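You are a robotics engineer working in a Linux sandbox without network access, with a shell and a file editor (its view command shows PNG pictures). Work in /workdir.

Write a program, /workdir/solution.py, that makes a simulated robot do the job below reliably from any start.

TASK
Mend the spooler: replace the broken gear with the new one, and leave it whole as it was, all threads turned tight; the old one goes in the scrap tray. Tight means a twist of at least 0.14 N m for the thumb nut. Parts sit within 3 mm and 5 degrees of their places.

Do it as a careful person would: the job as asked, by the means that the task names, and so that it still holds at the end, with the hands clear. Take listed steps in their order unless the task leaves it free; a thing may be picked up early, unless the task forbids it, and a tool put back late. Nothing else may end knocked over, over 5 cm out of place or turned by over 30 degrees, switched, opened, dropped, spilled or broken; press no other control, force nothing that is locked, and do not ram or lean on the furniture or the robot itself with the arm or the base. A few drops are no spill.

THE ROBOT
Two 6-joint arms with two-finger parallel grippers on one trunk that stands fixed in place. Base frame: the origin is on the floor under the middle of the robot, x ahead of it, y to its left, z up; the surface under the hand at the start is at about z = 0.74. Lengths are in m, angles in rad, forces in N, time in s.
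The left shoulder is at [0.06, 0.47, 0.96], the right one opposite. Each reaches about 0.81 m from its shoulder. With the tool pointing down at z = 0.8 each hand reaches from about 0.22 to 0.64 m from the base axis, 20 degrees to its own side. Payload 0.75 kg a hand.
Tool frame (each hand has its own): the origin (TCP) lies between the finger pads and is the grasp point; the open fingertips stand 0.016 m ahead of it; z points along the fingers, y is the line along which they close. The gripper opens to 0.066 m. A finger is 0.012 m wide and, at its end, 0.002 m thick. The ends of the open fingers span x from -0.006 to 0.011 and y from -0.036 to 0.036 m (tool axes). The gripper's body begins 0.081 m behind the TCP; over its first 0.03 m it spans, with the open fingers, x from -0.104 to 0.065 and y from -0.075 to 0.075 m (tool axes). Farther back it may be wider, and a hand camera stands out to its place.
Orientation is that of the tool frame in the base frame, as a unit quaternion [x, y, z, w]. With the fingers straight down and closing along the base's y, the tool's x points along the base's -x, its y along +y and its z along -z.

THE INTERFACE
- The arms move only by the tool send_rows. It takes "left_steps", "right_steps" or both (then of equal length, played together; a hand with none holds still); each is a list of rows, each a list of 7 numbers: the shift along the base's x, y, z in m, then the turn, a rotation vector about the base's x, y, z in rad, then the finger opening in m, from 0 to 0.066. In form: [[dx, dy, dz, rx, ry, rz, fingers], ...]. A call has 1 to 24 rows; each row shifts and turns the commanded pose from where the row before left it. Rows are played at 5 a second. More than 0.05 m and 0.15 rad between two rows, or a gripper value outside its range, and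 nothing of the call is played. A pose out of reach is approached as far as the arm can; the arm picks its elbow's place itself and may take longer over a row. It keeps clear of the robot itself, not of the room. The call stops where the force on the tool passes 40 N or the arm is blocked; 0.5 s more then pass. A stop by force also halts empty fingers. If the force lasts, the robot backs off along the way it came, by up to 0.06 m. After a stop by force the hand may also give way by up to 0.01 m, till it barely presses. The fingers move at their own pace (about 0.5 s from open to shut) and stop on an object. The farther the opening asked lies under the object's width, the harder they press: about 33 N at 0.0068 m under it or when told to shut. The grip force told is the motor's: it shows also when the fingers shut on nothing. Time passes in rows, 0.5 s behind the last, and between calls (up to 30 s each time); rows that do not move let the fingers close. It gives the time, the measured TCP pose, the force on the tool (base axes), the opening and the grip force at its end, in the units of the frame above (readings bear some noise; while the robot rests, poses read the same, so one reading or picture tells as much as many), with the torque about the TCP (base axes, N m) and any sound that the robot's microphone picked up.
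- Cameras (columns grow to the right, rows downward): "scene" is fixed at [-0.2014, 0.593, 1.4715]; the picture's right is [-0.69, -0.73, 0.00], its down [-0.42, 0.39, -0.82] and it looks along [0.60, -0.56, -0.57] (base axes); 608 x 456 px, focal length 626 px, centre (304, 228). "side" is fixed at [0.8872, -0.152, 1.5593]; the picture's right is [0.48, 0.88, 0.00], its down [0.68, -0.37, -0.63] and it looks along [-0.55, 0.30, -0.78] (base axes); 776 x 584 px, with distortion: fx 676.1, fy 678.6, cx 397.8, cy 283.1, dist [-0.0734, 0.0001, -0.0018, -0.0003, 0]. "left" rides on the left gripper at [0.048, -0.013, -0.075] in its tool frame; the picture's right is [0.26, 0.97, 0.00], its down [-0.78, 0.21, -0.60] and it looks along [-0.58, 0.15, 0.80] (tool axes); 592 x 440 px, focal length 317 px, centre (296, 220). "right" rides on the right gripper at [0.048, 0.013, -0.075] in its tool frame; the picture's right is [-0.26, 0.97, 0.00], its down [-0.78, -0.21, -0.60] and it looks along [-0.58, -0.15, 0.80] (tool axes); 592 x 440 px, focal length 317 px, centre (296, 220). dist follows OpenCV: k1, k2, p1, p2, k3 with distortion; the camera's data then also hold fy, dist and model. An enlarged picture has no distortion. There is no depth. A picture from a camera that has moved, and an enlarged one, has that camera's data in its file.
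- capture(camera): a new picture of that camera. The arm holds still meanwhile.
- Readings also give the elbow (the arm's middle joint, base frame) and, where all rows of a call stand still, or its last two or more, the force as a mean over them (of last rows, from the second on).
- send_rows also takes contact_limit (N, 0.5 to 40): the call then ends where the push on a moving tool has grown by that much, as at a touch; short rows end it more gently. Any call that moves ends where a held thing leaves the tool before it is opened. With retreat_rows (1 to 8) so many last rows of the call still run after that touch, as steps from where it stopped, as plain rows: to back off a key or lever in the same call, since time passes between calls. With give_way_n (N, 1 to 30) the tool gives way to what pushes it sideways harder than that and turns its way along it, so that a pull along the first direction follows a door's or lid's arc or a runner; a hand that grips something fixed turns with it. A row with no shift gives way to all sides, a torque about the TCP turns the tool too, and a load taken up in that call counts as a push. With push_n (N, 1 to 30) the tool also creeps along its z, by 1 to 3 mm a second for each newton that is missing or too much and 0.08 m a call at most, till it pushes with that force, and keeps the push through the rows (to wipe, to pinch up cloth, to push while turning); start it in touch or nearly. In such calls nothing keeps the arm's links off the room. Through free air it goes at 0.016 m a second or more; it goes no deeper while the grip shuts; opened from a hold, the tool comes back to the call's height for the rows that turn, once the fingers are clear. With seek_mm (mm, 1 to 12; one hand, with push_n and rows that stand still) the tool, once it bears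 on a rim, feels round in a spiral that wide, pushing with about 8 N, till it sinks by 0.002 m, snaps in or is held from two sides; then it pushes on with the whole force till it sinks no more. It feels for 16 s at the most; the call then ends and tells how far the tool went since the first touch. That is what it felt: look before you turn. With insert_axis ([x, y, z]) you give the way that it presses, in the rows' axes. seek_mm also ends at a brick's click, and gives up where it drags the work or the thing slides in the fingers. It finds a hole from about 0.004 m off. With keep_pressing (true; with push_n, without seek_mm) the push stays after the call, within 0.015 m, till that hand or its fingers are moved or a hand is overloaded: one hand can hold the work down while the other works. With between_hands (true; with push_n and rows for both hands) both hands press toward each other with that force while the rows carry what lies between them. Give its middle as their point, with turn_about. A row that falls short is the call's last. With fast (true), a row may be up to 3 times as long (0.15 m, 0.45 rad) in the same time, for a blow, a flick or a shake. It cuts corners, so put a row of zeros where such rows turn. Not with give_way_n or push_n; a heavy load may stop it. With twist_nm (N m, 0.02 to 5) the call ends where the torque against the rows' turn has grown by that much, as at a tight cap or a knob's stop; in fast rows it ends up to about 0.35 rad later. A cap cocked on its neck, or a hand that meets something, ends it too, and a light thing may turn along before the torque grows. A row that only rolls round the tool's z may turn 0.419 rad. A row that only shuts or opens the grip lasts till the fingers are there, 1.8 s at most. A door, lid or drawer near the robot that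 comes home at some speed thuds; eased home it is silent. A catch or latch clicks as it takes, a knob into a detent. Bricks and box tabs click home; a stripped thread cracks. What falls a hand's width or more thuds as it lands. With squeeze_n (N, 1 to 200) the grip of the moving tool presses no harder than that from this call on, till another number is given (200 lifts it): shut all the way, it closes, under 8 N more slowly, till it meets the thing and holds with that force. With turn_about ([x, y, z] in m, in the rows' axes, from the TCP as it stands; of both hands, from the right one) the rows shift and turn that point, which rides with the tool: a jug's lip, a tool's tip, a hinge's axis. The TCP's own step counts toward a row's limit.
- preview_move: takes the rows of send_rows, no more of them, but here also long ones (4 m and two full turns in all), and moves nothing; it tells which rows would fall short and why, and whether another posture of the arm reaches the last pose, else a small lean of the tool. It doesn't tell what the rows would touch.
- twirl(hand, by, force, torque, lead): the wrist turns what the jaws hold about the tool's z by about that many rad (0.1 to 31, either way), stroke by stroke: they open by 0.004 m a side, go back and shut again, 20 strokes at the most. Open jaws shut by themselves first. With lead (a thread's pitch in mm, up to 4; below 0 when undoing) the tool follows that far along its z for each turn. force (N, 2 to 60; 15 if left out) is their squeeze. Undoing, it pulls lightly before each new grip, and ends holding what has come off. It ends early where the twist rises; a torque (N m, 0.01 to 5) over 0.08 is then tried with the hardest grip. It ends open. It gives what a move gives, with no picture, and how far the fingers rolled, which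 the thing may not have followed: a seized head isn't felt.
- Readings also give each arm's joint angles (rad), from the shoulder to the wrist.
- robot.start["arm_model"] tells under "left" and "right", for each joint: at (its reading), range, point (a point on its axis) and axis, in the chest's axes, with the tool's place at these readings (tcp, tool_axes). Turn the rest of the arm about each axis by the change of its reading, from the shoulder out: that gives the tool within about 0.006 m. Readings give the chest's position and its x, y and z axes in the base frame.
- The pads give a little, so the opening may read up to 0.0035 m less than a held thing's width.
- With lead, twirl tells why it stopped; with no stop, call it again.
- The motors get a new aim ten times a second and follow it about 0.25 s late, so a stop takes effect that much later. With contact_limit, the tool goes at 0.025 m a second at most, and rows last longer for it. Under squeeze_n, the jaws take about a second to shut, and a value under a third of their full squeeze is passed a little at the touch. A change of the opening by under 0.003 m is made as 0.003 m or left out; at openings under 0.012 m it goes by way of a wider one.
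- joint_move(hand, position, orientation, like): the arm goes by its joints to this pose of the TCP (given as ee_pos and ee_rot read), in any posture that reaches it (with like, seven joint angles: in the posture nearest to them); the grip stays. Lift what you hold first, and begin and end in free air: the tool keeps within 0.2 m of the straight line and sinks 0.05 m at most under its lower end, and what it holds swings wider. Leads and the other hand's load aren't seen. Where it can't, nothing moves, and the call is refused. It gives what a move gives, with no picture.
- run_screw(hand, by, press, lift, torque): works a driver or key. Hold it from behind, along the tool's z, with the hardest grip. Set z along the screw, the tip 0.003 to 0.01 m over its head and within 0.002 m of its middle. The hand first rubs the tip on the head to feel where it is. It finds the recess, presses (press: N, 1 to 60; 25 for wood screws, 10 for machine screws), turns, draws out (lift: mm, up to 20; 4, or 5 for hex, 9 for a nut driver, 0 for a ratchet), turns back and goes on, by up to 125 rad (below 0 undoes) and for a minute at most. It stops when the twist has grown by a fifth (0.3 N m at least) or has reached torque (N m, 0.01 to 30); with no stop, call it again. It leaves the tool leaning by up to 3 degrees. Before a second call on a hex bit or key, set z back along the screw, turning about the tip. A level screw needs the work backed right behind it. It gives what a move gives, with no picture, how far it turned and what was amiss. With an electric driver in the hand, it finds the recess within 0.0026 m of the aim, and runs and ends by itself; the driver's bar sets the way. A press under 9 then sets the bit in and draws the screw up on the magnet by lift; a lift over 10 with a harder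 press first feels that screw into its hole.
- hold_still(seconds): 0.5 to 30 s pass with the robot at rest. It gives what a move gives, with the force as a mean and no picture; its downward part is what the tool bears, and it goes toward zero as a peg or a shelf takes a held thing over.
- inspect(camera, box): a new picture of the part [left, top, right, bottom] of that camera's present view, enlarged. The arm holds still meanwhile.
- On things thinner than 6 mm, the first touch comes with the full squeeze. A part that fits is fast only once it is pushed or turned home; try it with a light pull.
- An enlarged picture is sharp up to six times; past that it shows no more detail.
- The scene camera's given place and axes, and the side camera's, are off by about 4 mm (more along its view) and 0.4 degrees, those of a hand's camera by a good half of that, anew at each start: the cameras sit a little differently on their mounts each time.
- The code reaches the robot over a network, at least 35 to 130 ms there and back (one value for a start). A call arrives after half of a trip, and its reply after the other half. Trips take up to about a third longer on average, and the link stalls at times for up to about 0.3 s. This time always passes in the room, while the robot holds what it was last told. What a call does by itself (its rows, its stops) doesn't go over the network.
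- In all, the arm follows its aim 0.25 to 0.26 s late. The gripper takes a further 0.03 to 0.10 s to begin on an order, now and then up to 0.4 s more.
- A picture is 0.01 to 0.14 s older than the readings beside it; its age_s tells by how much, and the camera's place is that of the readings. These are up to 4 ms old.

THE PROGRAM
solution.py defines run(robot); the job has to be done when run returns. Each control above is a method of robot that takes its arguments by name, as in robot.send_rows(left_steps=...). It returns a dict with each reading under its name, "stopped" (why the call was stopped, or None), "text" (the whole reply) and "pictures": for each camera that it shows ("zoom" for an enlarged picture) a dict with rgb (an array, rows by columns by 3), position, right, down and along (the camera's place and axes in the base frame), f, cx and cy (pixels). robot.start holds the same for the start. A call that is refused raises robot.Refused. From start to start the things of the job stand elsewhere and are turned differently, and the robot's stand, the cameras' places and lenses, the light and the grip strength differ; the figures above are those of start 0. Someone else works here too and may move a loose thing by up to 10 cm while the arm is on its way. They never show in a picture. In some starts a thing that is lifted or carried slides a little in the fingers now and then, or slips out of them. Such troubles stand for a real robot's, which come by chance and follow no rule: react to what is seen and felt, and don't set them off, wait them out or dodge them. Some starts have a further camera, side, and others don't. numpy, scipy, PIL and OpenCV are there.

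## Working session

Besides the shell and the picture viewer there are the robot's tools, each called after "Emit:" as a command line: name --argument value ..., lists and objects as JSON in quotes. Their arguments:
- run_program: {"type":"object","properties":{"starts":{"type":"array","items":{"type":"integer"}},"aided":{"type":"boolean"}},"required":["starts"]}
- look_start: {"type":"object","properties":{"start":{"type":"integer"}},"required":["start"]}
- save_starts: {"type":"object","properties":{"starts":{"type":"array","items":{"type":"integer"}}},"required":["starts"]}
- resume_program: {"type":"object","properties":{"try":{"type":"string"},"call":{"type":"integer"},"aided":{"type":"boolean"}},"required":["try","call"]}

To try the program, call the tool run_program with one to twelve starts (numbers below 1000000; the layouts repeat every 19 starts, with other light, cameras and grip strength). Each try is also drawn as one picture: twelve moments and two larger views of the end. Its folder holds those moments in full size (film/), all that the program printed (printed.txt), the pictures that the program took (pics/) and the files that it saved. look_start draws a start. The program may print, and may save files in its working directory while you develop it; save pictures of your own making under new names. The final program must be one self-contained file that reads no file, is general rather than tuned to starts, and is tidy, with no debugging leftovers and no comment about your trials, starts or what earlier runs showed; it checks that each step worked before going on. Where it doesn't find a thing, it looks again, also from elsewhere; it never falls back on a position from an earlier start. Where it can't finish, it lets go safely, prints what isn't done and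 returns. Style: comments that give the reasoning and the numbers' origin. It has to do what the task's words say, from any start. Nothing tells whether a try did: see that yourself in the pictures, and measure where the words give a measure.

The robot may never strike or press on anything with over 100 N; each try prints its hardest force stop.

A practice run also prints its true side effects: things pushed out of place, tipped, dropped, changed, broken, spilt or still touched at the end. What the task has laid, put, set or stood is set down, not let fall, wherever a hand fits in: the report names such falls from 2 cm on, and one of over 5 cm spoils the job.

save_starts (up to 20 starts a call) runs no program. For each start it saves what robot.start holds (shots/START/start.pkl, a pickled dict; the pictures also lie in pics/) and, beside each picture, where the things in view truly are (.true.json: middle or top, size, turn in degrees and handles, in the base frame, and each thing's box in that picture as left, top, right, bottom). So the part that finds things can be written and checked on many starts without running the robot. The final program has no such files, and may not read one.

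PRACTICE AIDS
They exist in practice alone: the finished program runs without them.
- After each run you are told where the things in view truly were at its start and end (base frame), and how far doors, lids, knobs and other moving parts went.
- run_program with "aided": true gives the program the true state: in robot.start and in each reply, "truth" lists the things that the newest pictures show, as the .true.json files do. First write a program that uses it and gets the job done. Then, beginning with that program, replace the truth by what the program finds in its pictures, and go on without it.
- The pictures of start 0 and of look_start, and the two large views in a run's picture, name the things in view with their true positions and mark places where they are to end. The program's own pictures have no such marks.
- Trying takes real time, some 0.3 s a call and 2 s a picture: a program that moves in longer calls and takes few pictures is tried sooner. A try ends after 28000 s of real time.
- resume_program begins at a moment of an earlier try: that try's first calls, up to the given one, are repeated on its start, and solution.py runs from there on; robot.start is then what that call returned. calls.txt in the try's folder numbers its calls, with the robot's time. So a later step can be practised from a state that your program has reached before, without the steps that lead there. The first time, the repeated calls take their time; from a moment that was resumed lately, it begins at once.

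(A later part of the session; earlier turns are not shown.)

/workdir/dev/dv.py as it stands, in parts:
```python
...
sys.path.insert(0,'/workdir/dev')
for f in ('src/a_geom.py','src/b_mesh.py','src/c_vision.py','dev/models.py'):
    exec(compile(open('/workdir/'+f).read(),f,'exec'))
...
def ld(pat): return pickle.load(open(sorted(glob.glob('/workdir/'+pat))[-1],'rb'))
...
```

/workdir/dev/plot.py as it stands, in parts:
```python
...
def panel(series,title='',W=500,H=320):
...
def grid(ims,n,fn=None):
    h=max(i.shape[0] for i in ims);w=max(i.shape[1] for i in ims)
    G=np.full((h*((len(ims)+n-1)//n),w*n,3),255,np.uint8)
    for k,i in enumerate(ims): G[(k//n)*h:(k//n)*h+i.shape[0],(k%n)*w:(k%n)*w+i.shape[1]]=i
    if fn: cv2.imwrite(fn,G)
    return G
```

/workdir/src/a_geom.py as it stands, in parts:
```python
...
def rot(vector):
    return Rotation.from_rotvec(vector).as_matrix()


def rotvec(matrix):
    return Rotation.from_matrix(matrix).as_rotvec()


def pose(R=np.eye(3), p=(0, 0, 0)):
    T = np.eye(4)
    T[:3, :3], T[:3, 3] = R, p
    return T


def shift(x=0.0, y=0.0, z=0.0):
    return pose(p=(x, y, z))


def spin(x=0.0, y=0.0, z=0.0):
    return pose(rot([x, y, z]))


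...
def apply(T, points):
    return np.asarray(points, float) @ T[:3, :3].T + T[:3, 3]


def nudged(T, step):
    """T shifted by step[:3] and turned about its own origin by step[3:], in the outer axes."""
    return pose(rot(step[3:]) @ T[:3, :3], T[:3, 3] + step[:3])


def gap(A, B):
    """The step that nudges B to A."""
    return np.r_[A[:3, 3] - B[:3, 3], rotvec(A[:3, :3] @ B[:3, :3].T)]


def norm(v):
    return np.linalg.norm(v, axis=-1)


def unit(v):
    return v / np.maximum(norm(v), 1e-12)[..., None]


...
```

```bash
cd /workdir; python3 - <<'E'
s=open('src/a_geom.py').read()
s=s.replace("return Rotation.from_rotvec(vector).as_matrix()","return cv2.Rodrigues(np.array(vector, float))[0]")
s=s.replace("return Rotation.from_matrix(matrix).as_rotvec()","return cv2.Rodrigues(np.array(matrix, float))[0].ravel()")
open('src/a_geom.py','w').write(s)
E
cat > src/e_arm.py <<'E'

# ---------------------------------------------------------------- the arms

DOWN = spin(y=np.pi)        # fingers straight down, closing along y
OPEN = 0.066
JOINTS = [0, 1, 3, 4, 5, 6]  # the readings list a seventh joint that never moves


class Chain:
    """The kinematics of one arm, from the robot's own description of it."""

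    def __init__(self, model, chest):
        self.rest = np.array(model["at"])[JOINTS]
        self.low, self.high = np.array(model["range"])[JOINTS].T
        self.axes = unit(np.array(model["axis"])[JOINTS]) @ chest[:3, :3].T
        self.points = apply(chest, np.array(model["point"])[JOINTS])
        self.tool = chest @ pose(rot(rotvec(np.array(model["tool_axes"]).T)), model["tcp"])

    def forward(self, q):
        """The tool's pose at these joint angles, and how each joint nudges it."""
        T, axes, points = np.eye(4), np.zeros((6, 3)), np.zeros((6, 3))
        for i, (axis, point) in enumerate(zip(self.axes, self.points)):
            axes[i], points[i] = T[:3, :3] @ axis, T[:3, :3] @ point + T[:3, 3]
            R = rot(axis * (q[i] - self.rest[i]))
            T = T @ pose(R, point - R @ point)
        T = T @ self.tool
        return T, np.c_[np.cross(axes, T[:3, 3] - points), axes].T

    def inverse(self, T, q):
        """Joint angles for the pose T, starting from q. Beyond reach the tool leans."""
        scale = np.array([1, 1, 1, 0.05, 0.05, 0.05])
        for _ in range(40):
            now, jacobian = self.forward(q)
            J = jacobian * scale[:, None]
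            step = np.linalg.solve(J.T @ J + 1e-6 * np.eye(6), J.T @ (gap(T, now) * scale))
            q = q + step * min(1, 0.3 / max(abs(step).max(), 1e-9))
            if abs(step).max() < 1e-5:
                break
        return q
E
cat > dev/build.sh <<'E'
#!/bin/bash
# usage: build.sh files...  -> solution.py
cd /workdir; cat "$@" > solution.py; python3 -c "import ast;ast.parse(open('solution.py').read())"
E
chmod +x dev/build.sh
cat > dev/exp2.py <<'E'
import pickle
np.set_printoptions(precision=2,suppress=True,linewidth=220)
def read_pose(r,h): return pose(Rotation.from_quat(r[h+'_ee_rot']).as_matrix(),r[h+'_ee_pos'])
def run(robot):
    st=robot.start
    c=np.array({t['name']:t for t in st['truth']}['thumb nut']['centre'])
    h='left' if c[1]>0 else 'right'
    C=Chain(st['arm_model'][h],pose(np.array(st['chest axes']).T,st['chest position']))
    print(st['chest position'],st['chest axes'],st[h+'_ee_pos'],st[h+'_ee_rot'],st[h+'_joint angles'])
    print(robot.preview_move(**{h+'_steps':[[0,0,0,0,0,0,.066],[1,0,0,0,0,0,.066]]})['text'])
    o='right' if h=='left' else 'left'
    d=np.array([0.28,0.45*(1 if o=='left' else -1),1.0])-st[o+'_ee_pos']
    r=robot.send_rows(**{o+'_steps':[[*(d/14),0,0,0,.066]]*14});print(r['text'])
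    S=dict(cmd=read_pose(st,h),q=C.rest)
    log=[]
    def play(Ts,tag,**kw):
        rows=[]
        for T in Ts: rows.append([*map(float,gap(T,S['cmd'])),.066]);S['cmd']=T
        r=robot.send_rows(**{h+'_steps':rows},**kw)
        S['q']=C.inverse(read_pose(r,h),S['q']);S['r']=r
        log.append((tag,S['cmd'],read_pose(r,h),np.array(r[h+'_joint angles'])[JOINTS],r[h+'_ft_force'],r['stopped'],r['time_s']))
        return r
    def line(T,n,tag,**kw):
        g=gap(T,S['cmd']);c0=S['cmd'];return play([nudged(c0,g*k/n) for k in range(1,n+1)],tag,**kw)
    p=np.array([c[0],c[1],0.92]);sh=C.points[1];d=p-sh;d[2]=0
    p=p-unit(d)*max(0,norm(d)-0.56)
    T=shift(*p)@DOWN
    line(shift(0,0,.06)@T,12,'go');r=line(T,4,'go');print(r['text'])
    q0=C.inverse(T,S['q'])
    # staircase in each joint (all at once), both directions
    for amp,n in ((.004,10),(.010,6)):
      for sgn in (1,-1,-1,1):
        for k in range(n):
            q0=q0+sgn*amp*np.array([.5,-1,1,1,1,1])
            play([C.forward(q0)[0]],('st',amp,sgn))
    # what a contact stop does to the command
    p=np.array([0.27,c[1]+(0.16 if h=='left' else -0.16),0.80]);T=shift(*p)@DOWN
    line(shift(0,0,.15)@T,10,'go');line(T,8,'go')
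    r=line(shift(0,0,-.07)@T,14,'touch',contact_limit=5);print(r['text'])
    for k in range(2): r=play([S['cmd']],'zero');print(r[h+'_ee_pos'],r[h+'_ft_force'])
    for k in range(8): r=line(shift(0,0,-.002)@S['cmd'],1,'dn');print('dn',r[h+'_ee_pos'],r[h+'_ft_force'],r[h+'_ee_rot'])
    for k in range(16): r=line(shift(0,0,.003)@S['cmd'],1,'up');print('up',r[h+'_ee_pos'],r[h+'_ft_force'],r[h+'_ee_rot'])
    pickle.dump((st['arm_model'][h],log),open('log.pkl','wb'))
E
dev/build.sh src/a_geom.py src/e_arm.py dev/exp2.py
```

```text
(no output)
```

Emit:
run_program --starts '[8,4,16]' --aided true

```text
start 8: the program ran to its end; ended at 90 s after 97 calls; force stops 1, the hardest at 40 N; side effects: none; picture: runs/010_start8/film.png
truly, at the start (base frame, m): crank gear middle [0.37, 0.122, 0.773], turned -90.0 degrees; spindle gear middle [0.37, 0.026, 0.773], turned -90.0 degrees; new gear middle [0.225, 0.051, 0.746], turned -61.0 degrees; gear cover middle [0.37, 0.082, 0.773], turned -90.0 degrees; thumb nut middle [0.37, 0.064, 0.782], turned -90.0 degrees; spooler crank middle [0.37, 0.145, 0.805], turned -90.0 degrees; winding cone middle [0.37, 0.026, 0.826], turned -90.0 degrees; broken gear middle [0.37, 0.064, 0.762], turned -82.0 degrees; scrap tray top [0.244, 0.302, 0.744], turned -66.0 degrees; leaflet middle [0.589, 0.182, 0.873], turned -92.0 degrees; scrap tray middle [0.244, 0.302, 0.755], turned -66.0 degrees
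truly, at the end (base frame, m): crank gear middle [0.37, 0.122, 0.773], turned -90.0 degrees; spindle gear middle [0.37, 0.026, 0.773], turned -90.0 degrees; new gear middle [0.225, 0.051, 0.746], turned -61.0 degrees; gear cover middle [0.37, 0.082, 0.773], turned -90.0 degrees; thumb nut middle [0.37, 0.064, 0.782], turned -90.0 degrees; spooler crank middle [0.37, 0.145, 0.805], turned -90.0 degrees; winding cone middle [0.37, 0.026, 0.826], turned -90.0 degrees; broken gear middle [0.37, 0.064, 0.762], turned -82.0 degrees; scrap tray top [0.245, 0.301, 0.744], turned -65.0 degrees; scrap tray middle [0.245, 0.301, 0.755], turned -65.0 degrees; leaflet middle [0.589, 0.182, 0.873], turned -92.0 degrees
 [0.1661, 0.344, 1.2169]
right_ee_pos: [0.2796, -0.4497, 1.0012]
right_ee_rot: [-0.002, 1.0, -0.001, -0.006]
right_ft_force: [0.4, -0.3, -0.1]
right_wrist_torque: [-0.02, -0.02, 0.02]
right_grip_width: 0.0659
right_grasp_force: 0.1
right_joint angles: [0.093, -0.431, 0.0, 2.192, 0.0, 1.396, 0.089]
right_elbow: [-0.0109, -0.477, 1.257]
left joints allow a turn about the tool's z of: [3.84, -2.094]
chest position: [-0.0, -0.0001, 0.96]
chest axes: [[1.0, 0.0, 0.0], [0.0, 1.0, 0.0001], [0.0, -0.0001, 1.0]]
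stopped in row 11 (left hand): the force on the tool changed by as much as was asked; the commanded pose now lies on the row's line, as far along as the tool got
[0.2677, 0.2247, 0.7607] [0.8, -2.1, 1.5]
[0.2677, 0.2248, 0.7607] [0.9, -2.1, 0.6]
dn [0.2677, 0.2247, 0.7607] [0.0, -1.1, 4.4] [0.003, 1.0, -0.002, 0.005]
dn [0.2678, 0.2247, 0.7606] [-0.2, 2.0, 9.8] [0.003, 1.0, -0.002, 0.005]
dn [0.268, 0.2245, 0.7605] [-2.9, 2.2, 16.0] [0.002, 1.0, -0.003, 0.006]
dn [0.2683, 0.2244, 0.7605] [-3.5, 4.3, 24.9] [0.001, 1.0, -0.004, 0.007]
dn [0.2684, 0.2243, 0.7604] [-3.0, 3.9, 29.1] [0.001, 1.0, -0.004, 0.007]
dn [0.2686, 0.2242, 0.7604] [-4.3, 4.2, 31.1] [0.0, 1.0, -0.004, 0.008]
dn [0.2689, 0.2239, 0.7608] [-0.2, 0.3, 8.9] [-0.002, 1.0, -0.003, 0.01]
dn [0.269, 0.2238, 0.7609] [-1.5, 1.8, 8.6] [-0.002, 1.0, -0.004, 0.01]
up [0.269, 0.2238, 0.761] [-0.9, 0.0, 5.6] [-0.002, 1.0, -0.004, 0.01]
up [0.2688, 0.2241, 0.7611] [1.4, -1.7, -0.9] [-0.002, 1.0, -0.003, 0.009]
up [0.2682, 0.2249, 0.7628] [1.0, -0.9, -2.8] [-0.002, 1.0, -0.001, 0.007]
up [0.2683, 0.225, 0.7659] [1.2, -1.7, -1.8] [-0.002, 1.0, -0.001, 0.007]
up [0.2678, 0.2254, 0.7685] [0.3, -1.2, -1.9] [-0.002, 1.0, 0.0, 0.007]
up [0.2679, 0.2258, 0.7716] [0.1, -1.7, -1.5] [-0.001, 1.0, 0.0, 0.007]
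up [0.2678, 0.2261, 0.7742] [1.6, -1.2, -3.0] [-0.001, 1.0, 0.001, 0.007]
up [0.2677, 0.2261, 0.7775] [0.8, -1.0, -2.3] [0.0, 1.0, 0.001, 0.007]
up [0.2675, 0.2264, 0.7803] [0.3, -1.3, -1.9] [0.0, 1.0, 0.001, 0.007]
up [0.2666, 0.2272, 0.7831] [0.5, -0.6, -1.9] [-0.001, 1.0, 0.003, 0.004]
up [0.2665, 0.2271, 0.7854] [-0.5, -0.5, -2.7] [-0.001, 1.0, 0.004, 0.003]
up [0.2665, 0.227, 0.7888] [0.4, 0.7, -2.4] [0.0, 1.0, 0.003, 0.003]
up [0.2661, 0.2272, 0.7913] [0.0, 0.0, -2.7] [0.0, 1.0, 0.003, 0.002]
up [0.2661, 0.2275, 0.7948] [-0.3, 1.2, -1.2] [0.0, 1.0, 0.003, 0.004]
up [0.2663, 0.2273, 0.7972] [0.1, 0.4, -2.8] [-0.001, 1.0, 0.003, 0.004]
up [0.2665, 0.2271, 0.7998] [0.9, -0.7, -1.2] [-0.001, 1.0, 0.004, 0.003]

start 4: the program ran to its end; ended at 94 s after 97 calls; force stops 1, the hardest at 44 N; side effects: none; picture: runs/010_start4/film.png
truly, at the start (base frame, m): crank gear middle [0.42, 0.022, 0.773], turned -90.0 degrees; spindle gear middle [0.42, -0.074, 0.773], turned -90.0 degrees; new gear middle [0.415, -0.209, 0.746], turned -175.0 degrees; gear cover middle [0.42, -0.018, 0.773], turned -90.0 degrees; thumb nut middle [0.42, -0.036, 0.782], turned -90.0 degrees; spooler crank middle [0.42, 0.045, 0.805], turned -90.0 degrees; winding cone middle [0.42, -0.074, 0.826], turned -90.0 degrees; broken gear middle [0.42, -0.036, 0.762], turned -82.0 degrees; scrap tray top [0.462, 0.225, 0.744], turned -114.0 degrees; scrap tray middle [0.462, 0.225, 0.755], turned -114.0 degrees; leaflet middle [0.652, -0.013, 0.873], turned -89.0 degrees
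truly, at the end (base frame, m): crank gear middle [0.42, 0.022, 0.773], turned -90.0 degrees; spindle gear middle [0.42, -0.074, 0.773], turned -90.0 degrees; new gear middle [0.415, -0.209, 0.746], turned -175.0 degrees; gear cover middle [0.42, -0.018, 0.773], turned -90.0 degrees; thumb nut middle [0.42, -0.036, 0.782], turned -90.0 degrees; spooler crank middle [0.42, 0.045, 0.805], turned -90.0 degrees; winding cone middle [0.42, -0.074, 0.826], turned -90.0 degrees; broken gear middle [0.42, -0.036, 0.762], turned -82.0 degrees; scrap tray top [0.462, 0.225, 0.744], turned -114.0 degrees; scrap tray middle [0.462, 0.225, 0.755], turned -114.0 degrees; leaflet middle [0.652, -0.013, 0.873], turned -89.0 degrees
1.2572]
right_ee_pos: [0.2703, -0.1957, 0.7553]
right_ee_rot: [0.005, 1.0, 0.006, 0.009]
right_ft_force: [-1.0, -0.1, 3.7]
right_wrist_torque: [-0.13, -0.04, -0.07]
right_grip_width: 0.066
right_grasp_force: 0.0
right_joint angles: [0.92, 0.433, 0.0, 2.138, -0.01, 0.552, 0.939]
right_elbow: [0.169, -0.3269, 1.208]
right joints allow a turn about the tool's z of: [2.094, -4.014]
chest position: [-0.0002, -0.0002, 0.96]
chest axes: [[1.0, 0.0, 0.0001], [0.0, 1.0, 0.0], [-0.0001, 0.0, 1.0]]
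stopped in row 13 (right hand): the force on the tool changed by as much as was asked; the commanded pose now lies on the row's line, as far along as the tool got
[0.2703, -0.1957, 0.7554] [0.0, 0.2, 1.6]
[0.2703, -0.1957, 0.7554] [-0.1, 1.3, 0.5]
dn [0.2703, -0.1956, 0.7554] [-1.3, -0.7, 3.7] [0.004, 1.0, 0.006, 0.009]
dn [0.2704, -0.1956, 0.7553] [-1.6, -2.3, 9.4] [0.005, 1.0, 0.006, 0.009]
dn [0.2704, -0.1956, 0.7553] [-3.5, -3.7, 15.9] [0.005, 1.0, 0.006, 0.009]
dn [0.2706, -0.1957, 0.7553] [-5.0, -7.7, 25.8] [0.005, 1.0, 0.007, 0.008]
dn [0.2706, -0.1957, 0.7553] [-4.2, -7.3, 29.0] [0.005, 1.0, 0.007, 0.008]
dn [0.2707, -0.1957, 0.7553] [-7.7, -9.5, 34.8] [0.006, 1.0, 0.007, 0.008]
dn [0.2705, -0.1957, 0.7554] [-0.3, -0.4, 3.1] [0.008, 1.0, 0.006, 0.009]
dn [0.2705, -0.1956, 0.7554] [-1.8, -1.2, 3.6] [0.008, 1.0, 0.006, 0.01]
up [0.2705, -0.1956, 0.7554] [-1.3, -0.9, 1.5] [0.008, 1.0, 0.006, 0.01]
up [0.2702, -0.1962, 0.7554] [0.9, 0.4, -1.7] [0.008, 1.0, 0.004, 0.009]
up [0.2698, -0.1969, 0.7571] [1.2, 2.4, -2.2] [0.007, 1.0, 0.003, 0.007]
up [0.2692, -0.1974, 0.7596] [-0.1, 0.5, -1.9] [0.007, 1.0, 0.002, 0.006]
up [0.2697, -0.1973, 0.7629] [0.5, 0.9, -2.6] [0.007, 1.0, 0.002, 0.006]
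up [0.2696, -0.1971, 0.766] [0.6, 1.5, -2.6] [0.007, 1.0, 0.003, 0.007]
up [0.2693, -0.1976, 0.7693] [0.1, 0.5, -2.1] [0.007, 1.0, 0.002, 0.007]
up [0.2693, -0.1975, 0.7717] [1.0, -0.1, -2.0] [0.007, 1.0, 0.002, 0.007]
up [0.2695, -0.1976, 0.7754] [0.7, 0.0, -2.5] [0.007, 1.0, 0.003, 0.007]
up [0.2689, -0.1983, 0.7771] [0.3, -0.1, -2.2] [0.007, 1.0, 0.0, 0.005]
up [0.2687, -0.1983, 0.7798] [0.0, 0.9, -2.0] [0.006, 1.0, 0.0, 0.005]
up [0.2686, -0.1986, 0.7828] [0.0, 0.1, -1.0] [0.006, 1.0, 0.0, 0.005]
up [0.2684, -0.1986, 0.7856] [0.4, 0.2, -2.6] [0.006, 1.0, 0.0, 0.005]
up [0.2684, -0.199, 0.789] [0.5, 0.2, -2.2] [0.006, 1.0, -0.001, 0.005]
up [0.2683, -0.1992, 0.7921] [0.1, -0.7, -2.1] [0.006, 1.0, -0.001, 0.005]
up [0.2682, -0.199, 0.7952] [-0.6, 0.4, -1.5] [0.006, 1.0, -0.001, 0.004]

start 16: the program ran to its end; ended at 84 s after 97 calls; force stops 0; side effects: none; picture: runs/010_start16/film.png
truly, at the start (base frame, m): crank gear middle [0.37, 0.072, 0.773], turned -90.0 degrees; spindle gear middle [0.37, -0.024, 0.773], turned -90.0 degrees; new gear middle [0.393, 0.178, 0.746], turned 102.0 degrees; gear cover middle [0.37, 0.032, 0.773], turned -90.0 degrees; thumb nut middle [0.37, 0.014, 0.782], turned -90.0 degrees; spooler crank middle [0.37, 0.095, 0.805], turned -90.0 degrees; winding cone middle [0.37, -0.024, 0.826], turned -90.0 degrees; broken gear middle [0.37, 0.014, 0.762], turned -82.0 degrees; scrap tray top [0.232, 0.193, 0.744], turned -109.0 degrees; scrap tray middle [0.232, 0.193, 0.755], turned -109.0 degrees; leaflet middle [0.603, 0.028, 0.873], turned -87.0 degrees
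truly, at the end (base frame, m): crank gear middle [0.37, 0.072, 0.773], turned -90.0 degrees; spindle gear middle [0.37, -0.024, 0.773], turned -90.0 degrees; new gear middle [0.393, 0.178, 0.746], turned 102.0 degrees; gear cover middle [0.37, 0.032, 0.773], turned -90.0 degrees; thumb nut middle [0.37, 0.014, 0.782], turned -90.0 degrees; spooler crank middle [0.37, 0.095, 0.805], turned -90.0 degrees; winding cone middle [0.37, -0.024, 0.826], turned -90.0 degrees; broken gear middle [0.37, 0.014, 0.762], turned -82.0 degrees; scrap tray top [0.231, 0.194, 0.744], turned -109.0 degrees; scrap tray middle [0.231, 0.194, 0.755], turned -109.0 degrees; leaflet middle [0.603, 0.028, 0.873], turned -87.0 degrees
0.1571, 0.3311, 1.2151]
right_ee_pos: [0.2802, -0.4495, 1.0018]
right_ee_rot: [-0.001, 1.0, -0.002, -0.005]
right_ft_force: [0.9, 0.0, 0.3]
right_wrist_torque: [0.03, -0.02, 0.01]
right_grip_width: 0.066
right_grasp_force: 0.0
right_joint angles: [0.094, -0.431, 0.0, 2.189, -0.002, 1.395, 0.094]
right_elbow: [-0.011, -0.4771, 1.257]
left joints allow a turn about the tool's z of: [4.014, -2.094]
chest position: [-0.0001, 0.0, 0.96]
chest axes: [[1.0, 0.0, 0.0], [0.0, 1.0, 0.0], [0.0, 0.0, 1.0]]
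stopped in row 7 (left hand): the force on the tool changed by as much as was asked; the commanded pose now lies on the row's line, as far along as the tool got
[0.2692, 0.1743, 0.7838] [0.5, -0.5, 0.9]
[0.2692, 0.1743, 0.7838] [1.0, -0.1, 0.8]
dn [0.2692, 0.1744, 0.7838] [1.4, -1.1, 2.6] [-0.001, 1.0, 0.001, 0.007]
dn [0.2693, 0.1742, 0.7836] [-0.6, 1.5, 9.1] [-0.001, 1.0, 0.0, 0.008]
dn [0.2697, 0.1738, 0.7835] [-0.4, 1.3, 8.3] [0.001, 1.0, -0.002, 0.009]
dn [0.2702, 0.1729, 0.7834] [-0.9, 2.4, 9.2] [0.001, 1.0, -0.004, 0.011]
dn [0.2708, 0.1724, 0.7833] [-1.7, 2.2, 14.8] [0.001, 1.0, -0.006, 0.011]
dn [0.2715, 0.1716, 0.7832] [-2.5, 5.5, 19.1] [0.001, 1.0, -0.008, 0.013]
dn [0.2719, 0.1711, 0.783] [-1.9, 4.1, 19.8] [0.001, 1.0, -0.01, 0.014]
dn [0.2723, 0.1706, 0.7828] [-3.0, 6.2, 22.3] [0.001, 1.0, -0.01, 0.016]
up [0.2724, 0.1704, 0.7827] [-1.5, 3.7, 20.4] [0.001, 1.0, -0.011, 0.016]
up [0.2718, 0.1707, 0.783] [-0.6, 0.4, 14.5] [0.001, 1.0, -0.01, 0.015]
up [0.2715, 0.1708, 0.7831] [1.0, -2.7, 10.0] [-0.002, 1.0, -0.01, 0.014]
up [0.2705, 0.1722, 0.7832] [2.0, -2.7, 6.6] [-0.004, 1.0, -0.006, 0.011]
up [0.2695, 0.1733, 0.7834] [2.4, -2.3, 4.5] [-0.003, 1.0, -0.003, 0.01]
up [0.268, 0.1753, 0.7841] [1.9, -3.0, 0.9] [-0.004, 1.0, 0.002, 0.006]
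up [0.2666, 0.1771, 0.7841] [2.0, -1.7, -1.5] [-0.002, 1.0, 0.006, 0.003]
up [0.2664, 0.1779, 0.7861] [1.8, -2.4, -1.9] [-0.001, 1.0, 0.007, 0.003]
up [0.266, 0.1783, 0.7896] [0.5, -0.5, -2.2] [-0.001, 1.0, 0.008, 0.002]
up [0.2657, 0.1785, 0.793] [0.6, -0.8, -1.7] [-0.001, 1.0, 0.008, 0.002]
up [0.2658, 0.1785, 0.7954] [1.0, -0.9, -1.8] [-0.001, 1.0, 0.008, 0.002]
up [0.2654, 0.1795, 0.7976] [-0.7, -0.3, -1.9] [-0.001, 1.0, 0.01, 0.001]
up [0.2652, 0.1798, 0.8005] [0.4, -0.6, -2.6] [-0.001, 1.0, 0.01, 0.001]
up [0.2649, 0.1801, 0.8032] [-0.2, -0.1, -1.0] [-0.001, 1.0, 0.01, 0.001]
up [0.2646, 0.1804, 0.8067] [0.1, -0.7, -1.8] [-0.001, 1.0, 0.011, 0.0]
up [0.265, 0.1799, 0.8093] [-0.4, -0.8, -1.7] [-0.001, 1.0, 0.011, 0.0]
```

```bash
cd /workdir; head -30 runs/010_start8/printed.txt | cut -c1-400; cat > /tmp/a.py <<'E'
exec(open('/workdir/dev/dv.py').read());exec(open('/workdir/src/e_arm.py').read())
ims=[]
for st in (8,4,16):
    am,log=ld(f'runs/010_start{st}/log.pkl');C=Chain(am,shift(0,0,.96));q=C.rest;A=[];Q=[];Jr=[]
    for l in log:
        if l[0][0]=='st':
            q=C.inverse(l[2],q);Q.append(q);A.append(C.inverse(l[1],q));Jr.append(l[3])
    A=np.array(A);Q=np.array(Q);print(st,A[0],((np.array(Jr)-Q)*1e3).mean(0),((np.array(Jr)-Q)*1e3).std(0))
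    for j in range(6): ims.append(panel([((A[:,j]-A[0,j])*1e3,(Q[:,j]-A[:,j])*1e3)],f'{st} j{j} read-cmd vs cmd',W=320,H=300))
grid(ims,6,'/tmp/v.png')
E
python3 /tmp/a.py
```

```text
[-0.0, 0.0, 0.96] [[1.0, 0.0, 0.0], [0.0, 1.0, 0.0], [0.0, 0.0, 1.0]] [0.3827, 0.3064, 1.0803] [0.001, 1.0, 0.003, -0.006] [0.469, 0.019, 0.0, 1.48, 0.002, 1.656, 0.466]
left hand would fall short: row 2 (row 2: joint 5 at its end (1 is at the shoulder); short by 0.837 m and 0.0 rad; no clear posture reaches the last pose from here)
time_s: 3.5
left_ee_pos: [0.3826, 0.3062, 1.0803]
left_ee_rot: [0.001, 1.0, 0.002, -0.007]
left_ft_force: [0.3, -0.7, 1.1]
left_wrist_torque: [0.0, -0.02, 0.02]
left_grip_width: 0.0659
left_grasp_force: 0.1
left_joint angles: [0.468, 0.019, 0.0, 1.48, 0.003, 1.656, 0.466]
left_elbow: [0.118, 0.4399, 1.2592]
right_ee_pos: [0.2812, -0.4507, 1.0017]
right_ee_rot: [0.0, 1.0, -0.002, -0.008]
right_ft_force: [2.2, 0.3, 0.6]
right_wrist_torque: [-0.01, 0.07, 0.0]
right_grip_width: 0.0659
right_grasp_force: 0.1
right_joint angles: [0.089, -0.424, 0.0, 2.183, -0.002, 1.398, 0.087]
right_elbow: [-0.0089, -0.4759, 1.2581]
right joints allow a turn about the tool's z of: [2.967, -3.142]
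chest position: [-0.0, 0.0, 0.96]
chest axes: [[1.0, 0.0, 0.0], [0.0, 1.0, 0.0], [0.0, 0.0, 1.0]]
time_s: 7.9
left_ee_pos: [0.3679, 0.0647, 0.9231]
left_ee_rot: [0.0, 1.0, -0.002, 0.002]
left_ft_force: [0.4, 0.2, 0.8]
left_wrist_torque: [0.03, 0.05, -0.01]
left_grip_width: 0.0659
left_grasp_force: 0.0
left_joint angles: [0.922, 0.574, 0.0, 1.185, -0.002, 1.375, 0.922]
8 [0.921 0.585 1.175 0.005 1.386 0.922] [ 0.084 -0.47   0.512 -0.18  -0.435  0.142] [0.673 0.985 1.704 1.088 1.587 1.131]
4 [0.88  0.815 0.761 0.005 1.57  0.881] [ 0.158  0.152 -0.202 -0.176 -0.038  0.199] [0.536 1.279 2.183 1.053 1.971 1.167]
16 [0.976 0.767 0.85  0.005 1.529 0.977] [-0.034 -0.589  0.608 -0.009 -0.12   0.092] [0.607 1.186 1.911 0.879 1.651 1.006]
```

View /tmp/v.png

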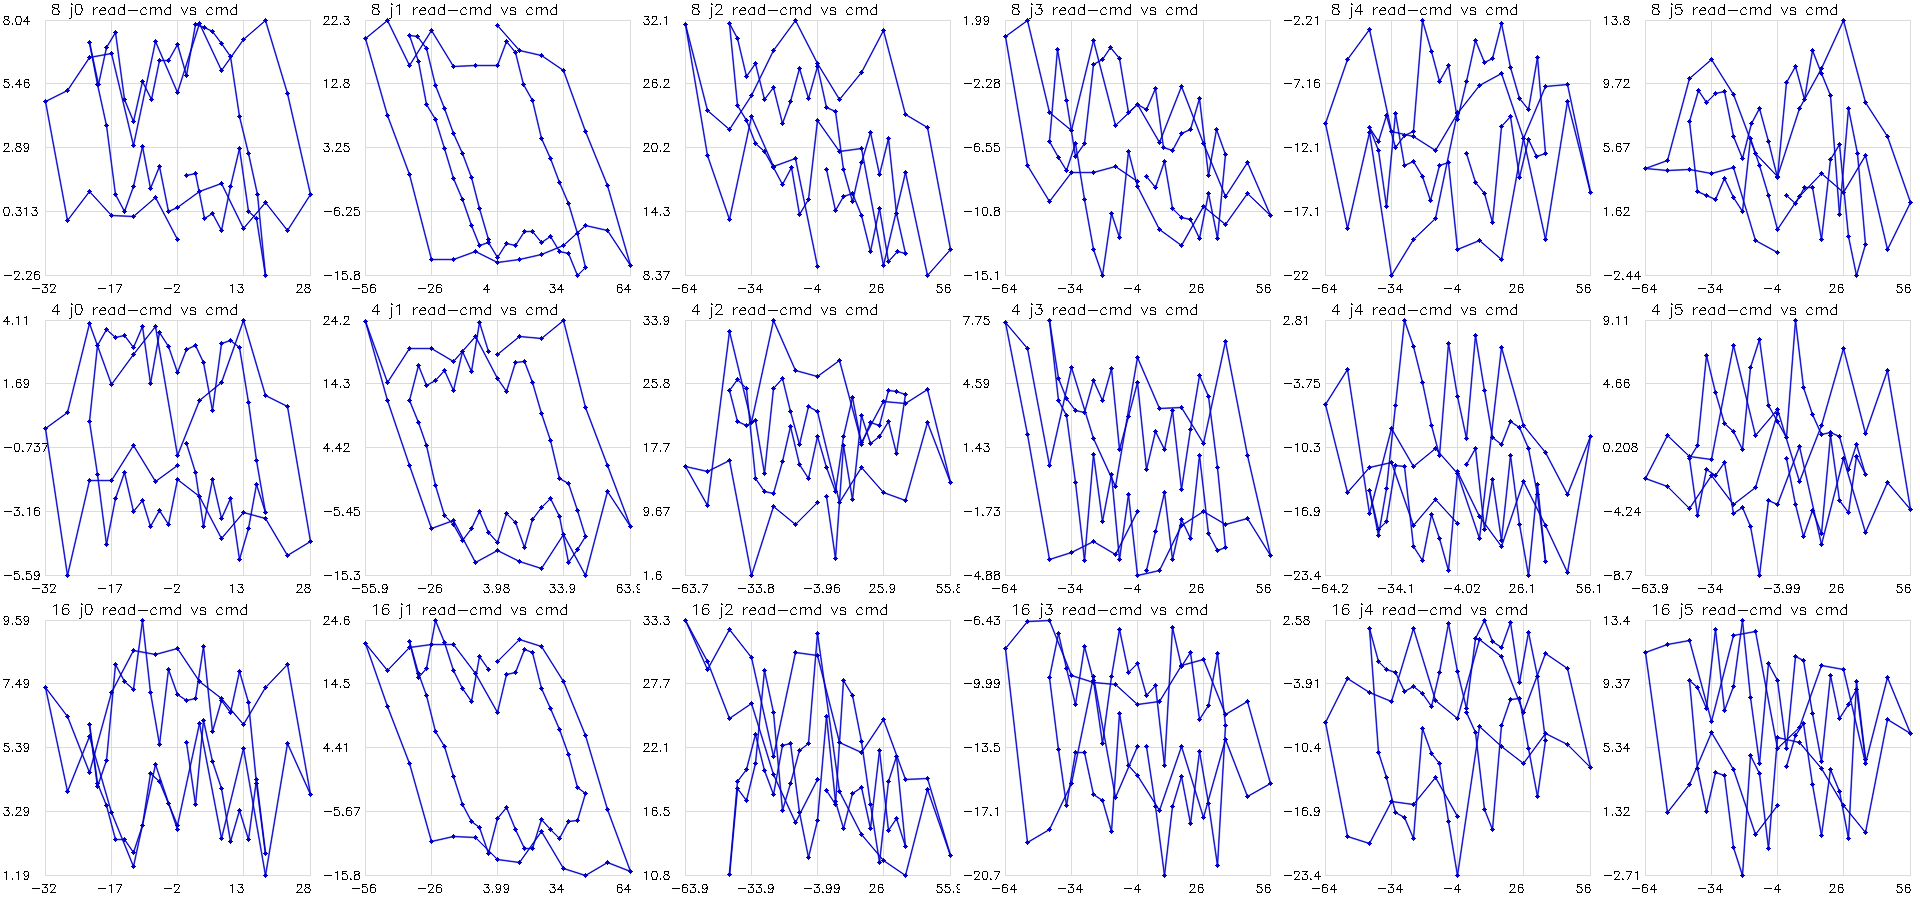

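```bash
cd /workdir; head -5 runs/010_start8/calls.txt; tail -2 runs/010_start8/calls.txt; ls runs/010_start8; python3 - <<'E'
import pickle,numpy as np
np.set_printoptions(precision=7,suppress=True,linewidth=200)
s=pickle.load(open('shots/8/start.pkl','rb'))
print({k:v for k,v in s['pictures']['left'].items() if k!='rgb'})
print(s['arm_model']['left'])
print({k:v for k,v in s['pictures']['scene'].items() if k!='rgb'})
print(s.keys())
E
```

```text
1 0.1 s preview_move
2 3.5 s send_rows
3 6.5 s send_rows
4 7.9 s send_rows
5 8.8 s send_rows
96 89.2 s send_rows
97 90.0 s send_rows
calls.txt
film
film.png
log.pkl
pics
printed.txt
solution.py
{'position': array([0.3363, 0.2931, 1.1552]), 'right': array([-0.2539,  0.9672,  0.0089]), 'down': array([0.7828, 0.2001, 0.5892]), 'along': array([ 0.5681,  0.1565, -0.808 ]), 'f': 317.3, 'cx': 296.0, 'cy': 220.0, 'age_s': 0.04}
{'at': [0.46862, 0.01955, 0.0, 1.48021, 0.00122, 1.65632, 0.46635], 'range': [[-3.05433, 3.05433], [-1.81514, 1.22173], [0.0, 0.0], [0.03491, 3.10669], [-3.05433, 3.05433], [-1.8326, 2.19911], [-3.05433, 3.05433]], 'point': [[0.06, 0.47, -0.048], [0.06, 0.47, 0.0], [0.06, 0.47, 0.0], [0.1183, 0.4405, 0.2988], [0.2963, 0.3504, 0.313], [0.3853, 0.3053, 0.3201], [0.3839, 0.3059, 0.2154]], 'axis': [[0.0, 0.0, -1.0], [0.4517, 0.8922, 0.0], [0.0, 0.0, 0.0], [0.4517, 0.8922, 0.0], [-0.8899, 0.4505, -0.071], [0.4518, 0.8921, -0.0013], [0.0134, -0.0053, 0.9999]], 'slides': [False, False, False, False, False, False, False], 'tcp': [0.3827, 0.3064, 0.1204], 'tool_axes': [[-0.9999, 0.0016, 0.0126], [0.0017, 1.0, 0.0053], [-0.0126, 0.0053, -0.9999]]}
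{'position': array([-0.1312, -0.5679,  1.6251]), 'right': array([ 0.7644, -0.6447,  0.    ]), 'down': array([-0.4297, -0.5095, -0.7455]), 'along': array([ 0.4806,  0.5699, -0.6665]), 'f': 500.8, 'cx': 304.0, 'cy': 228.0, 'age_s': 0.014}
dict_keys(['stopped', 'text', 'time_s', 'left_ee_pos', 'left_ee_rot', 'left_ft_force', 'left_wrist_torque', 'left_grip_width', 'left_grasp_force', 'left_joint angles', 'left_elbow', 'right_ee_pos', 'right_ee_rot', 'right_ft_force', 'right_wrist_torque', 'right_grip_width', 'right_grasp_force', 'right_joint angles', 'right_elbow', 'chest position', 'chest axes', 'pictures', 'arm_model'])
```

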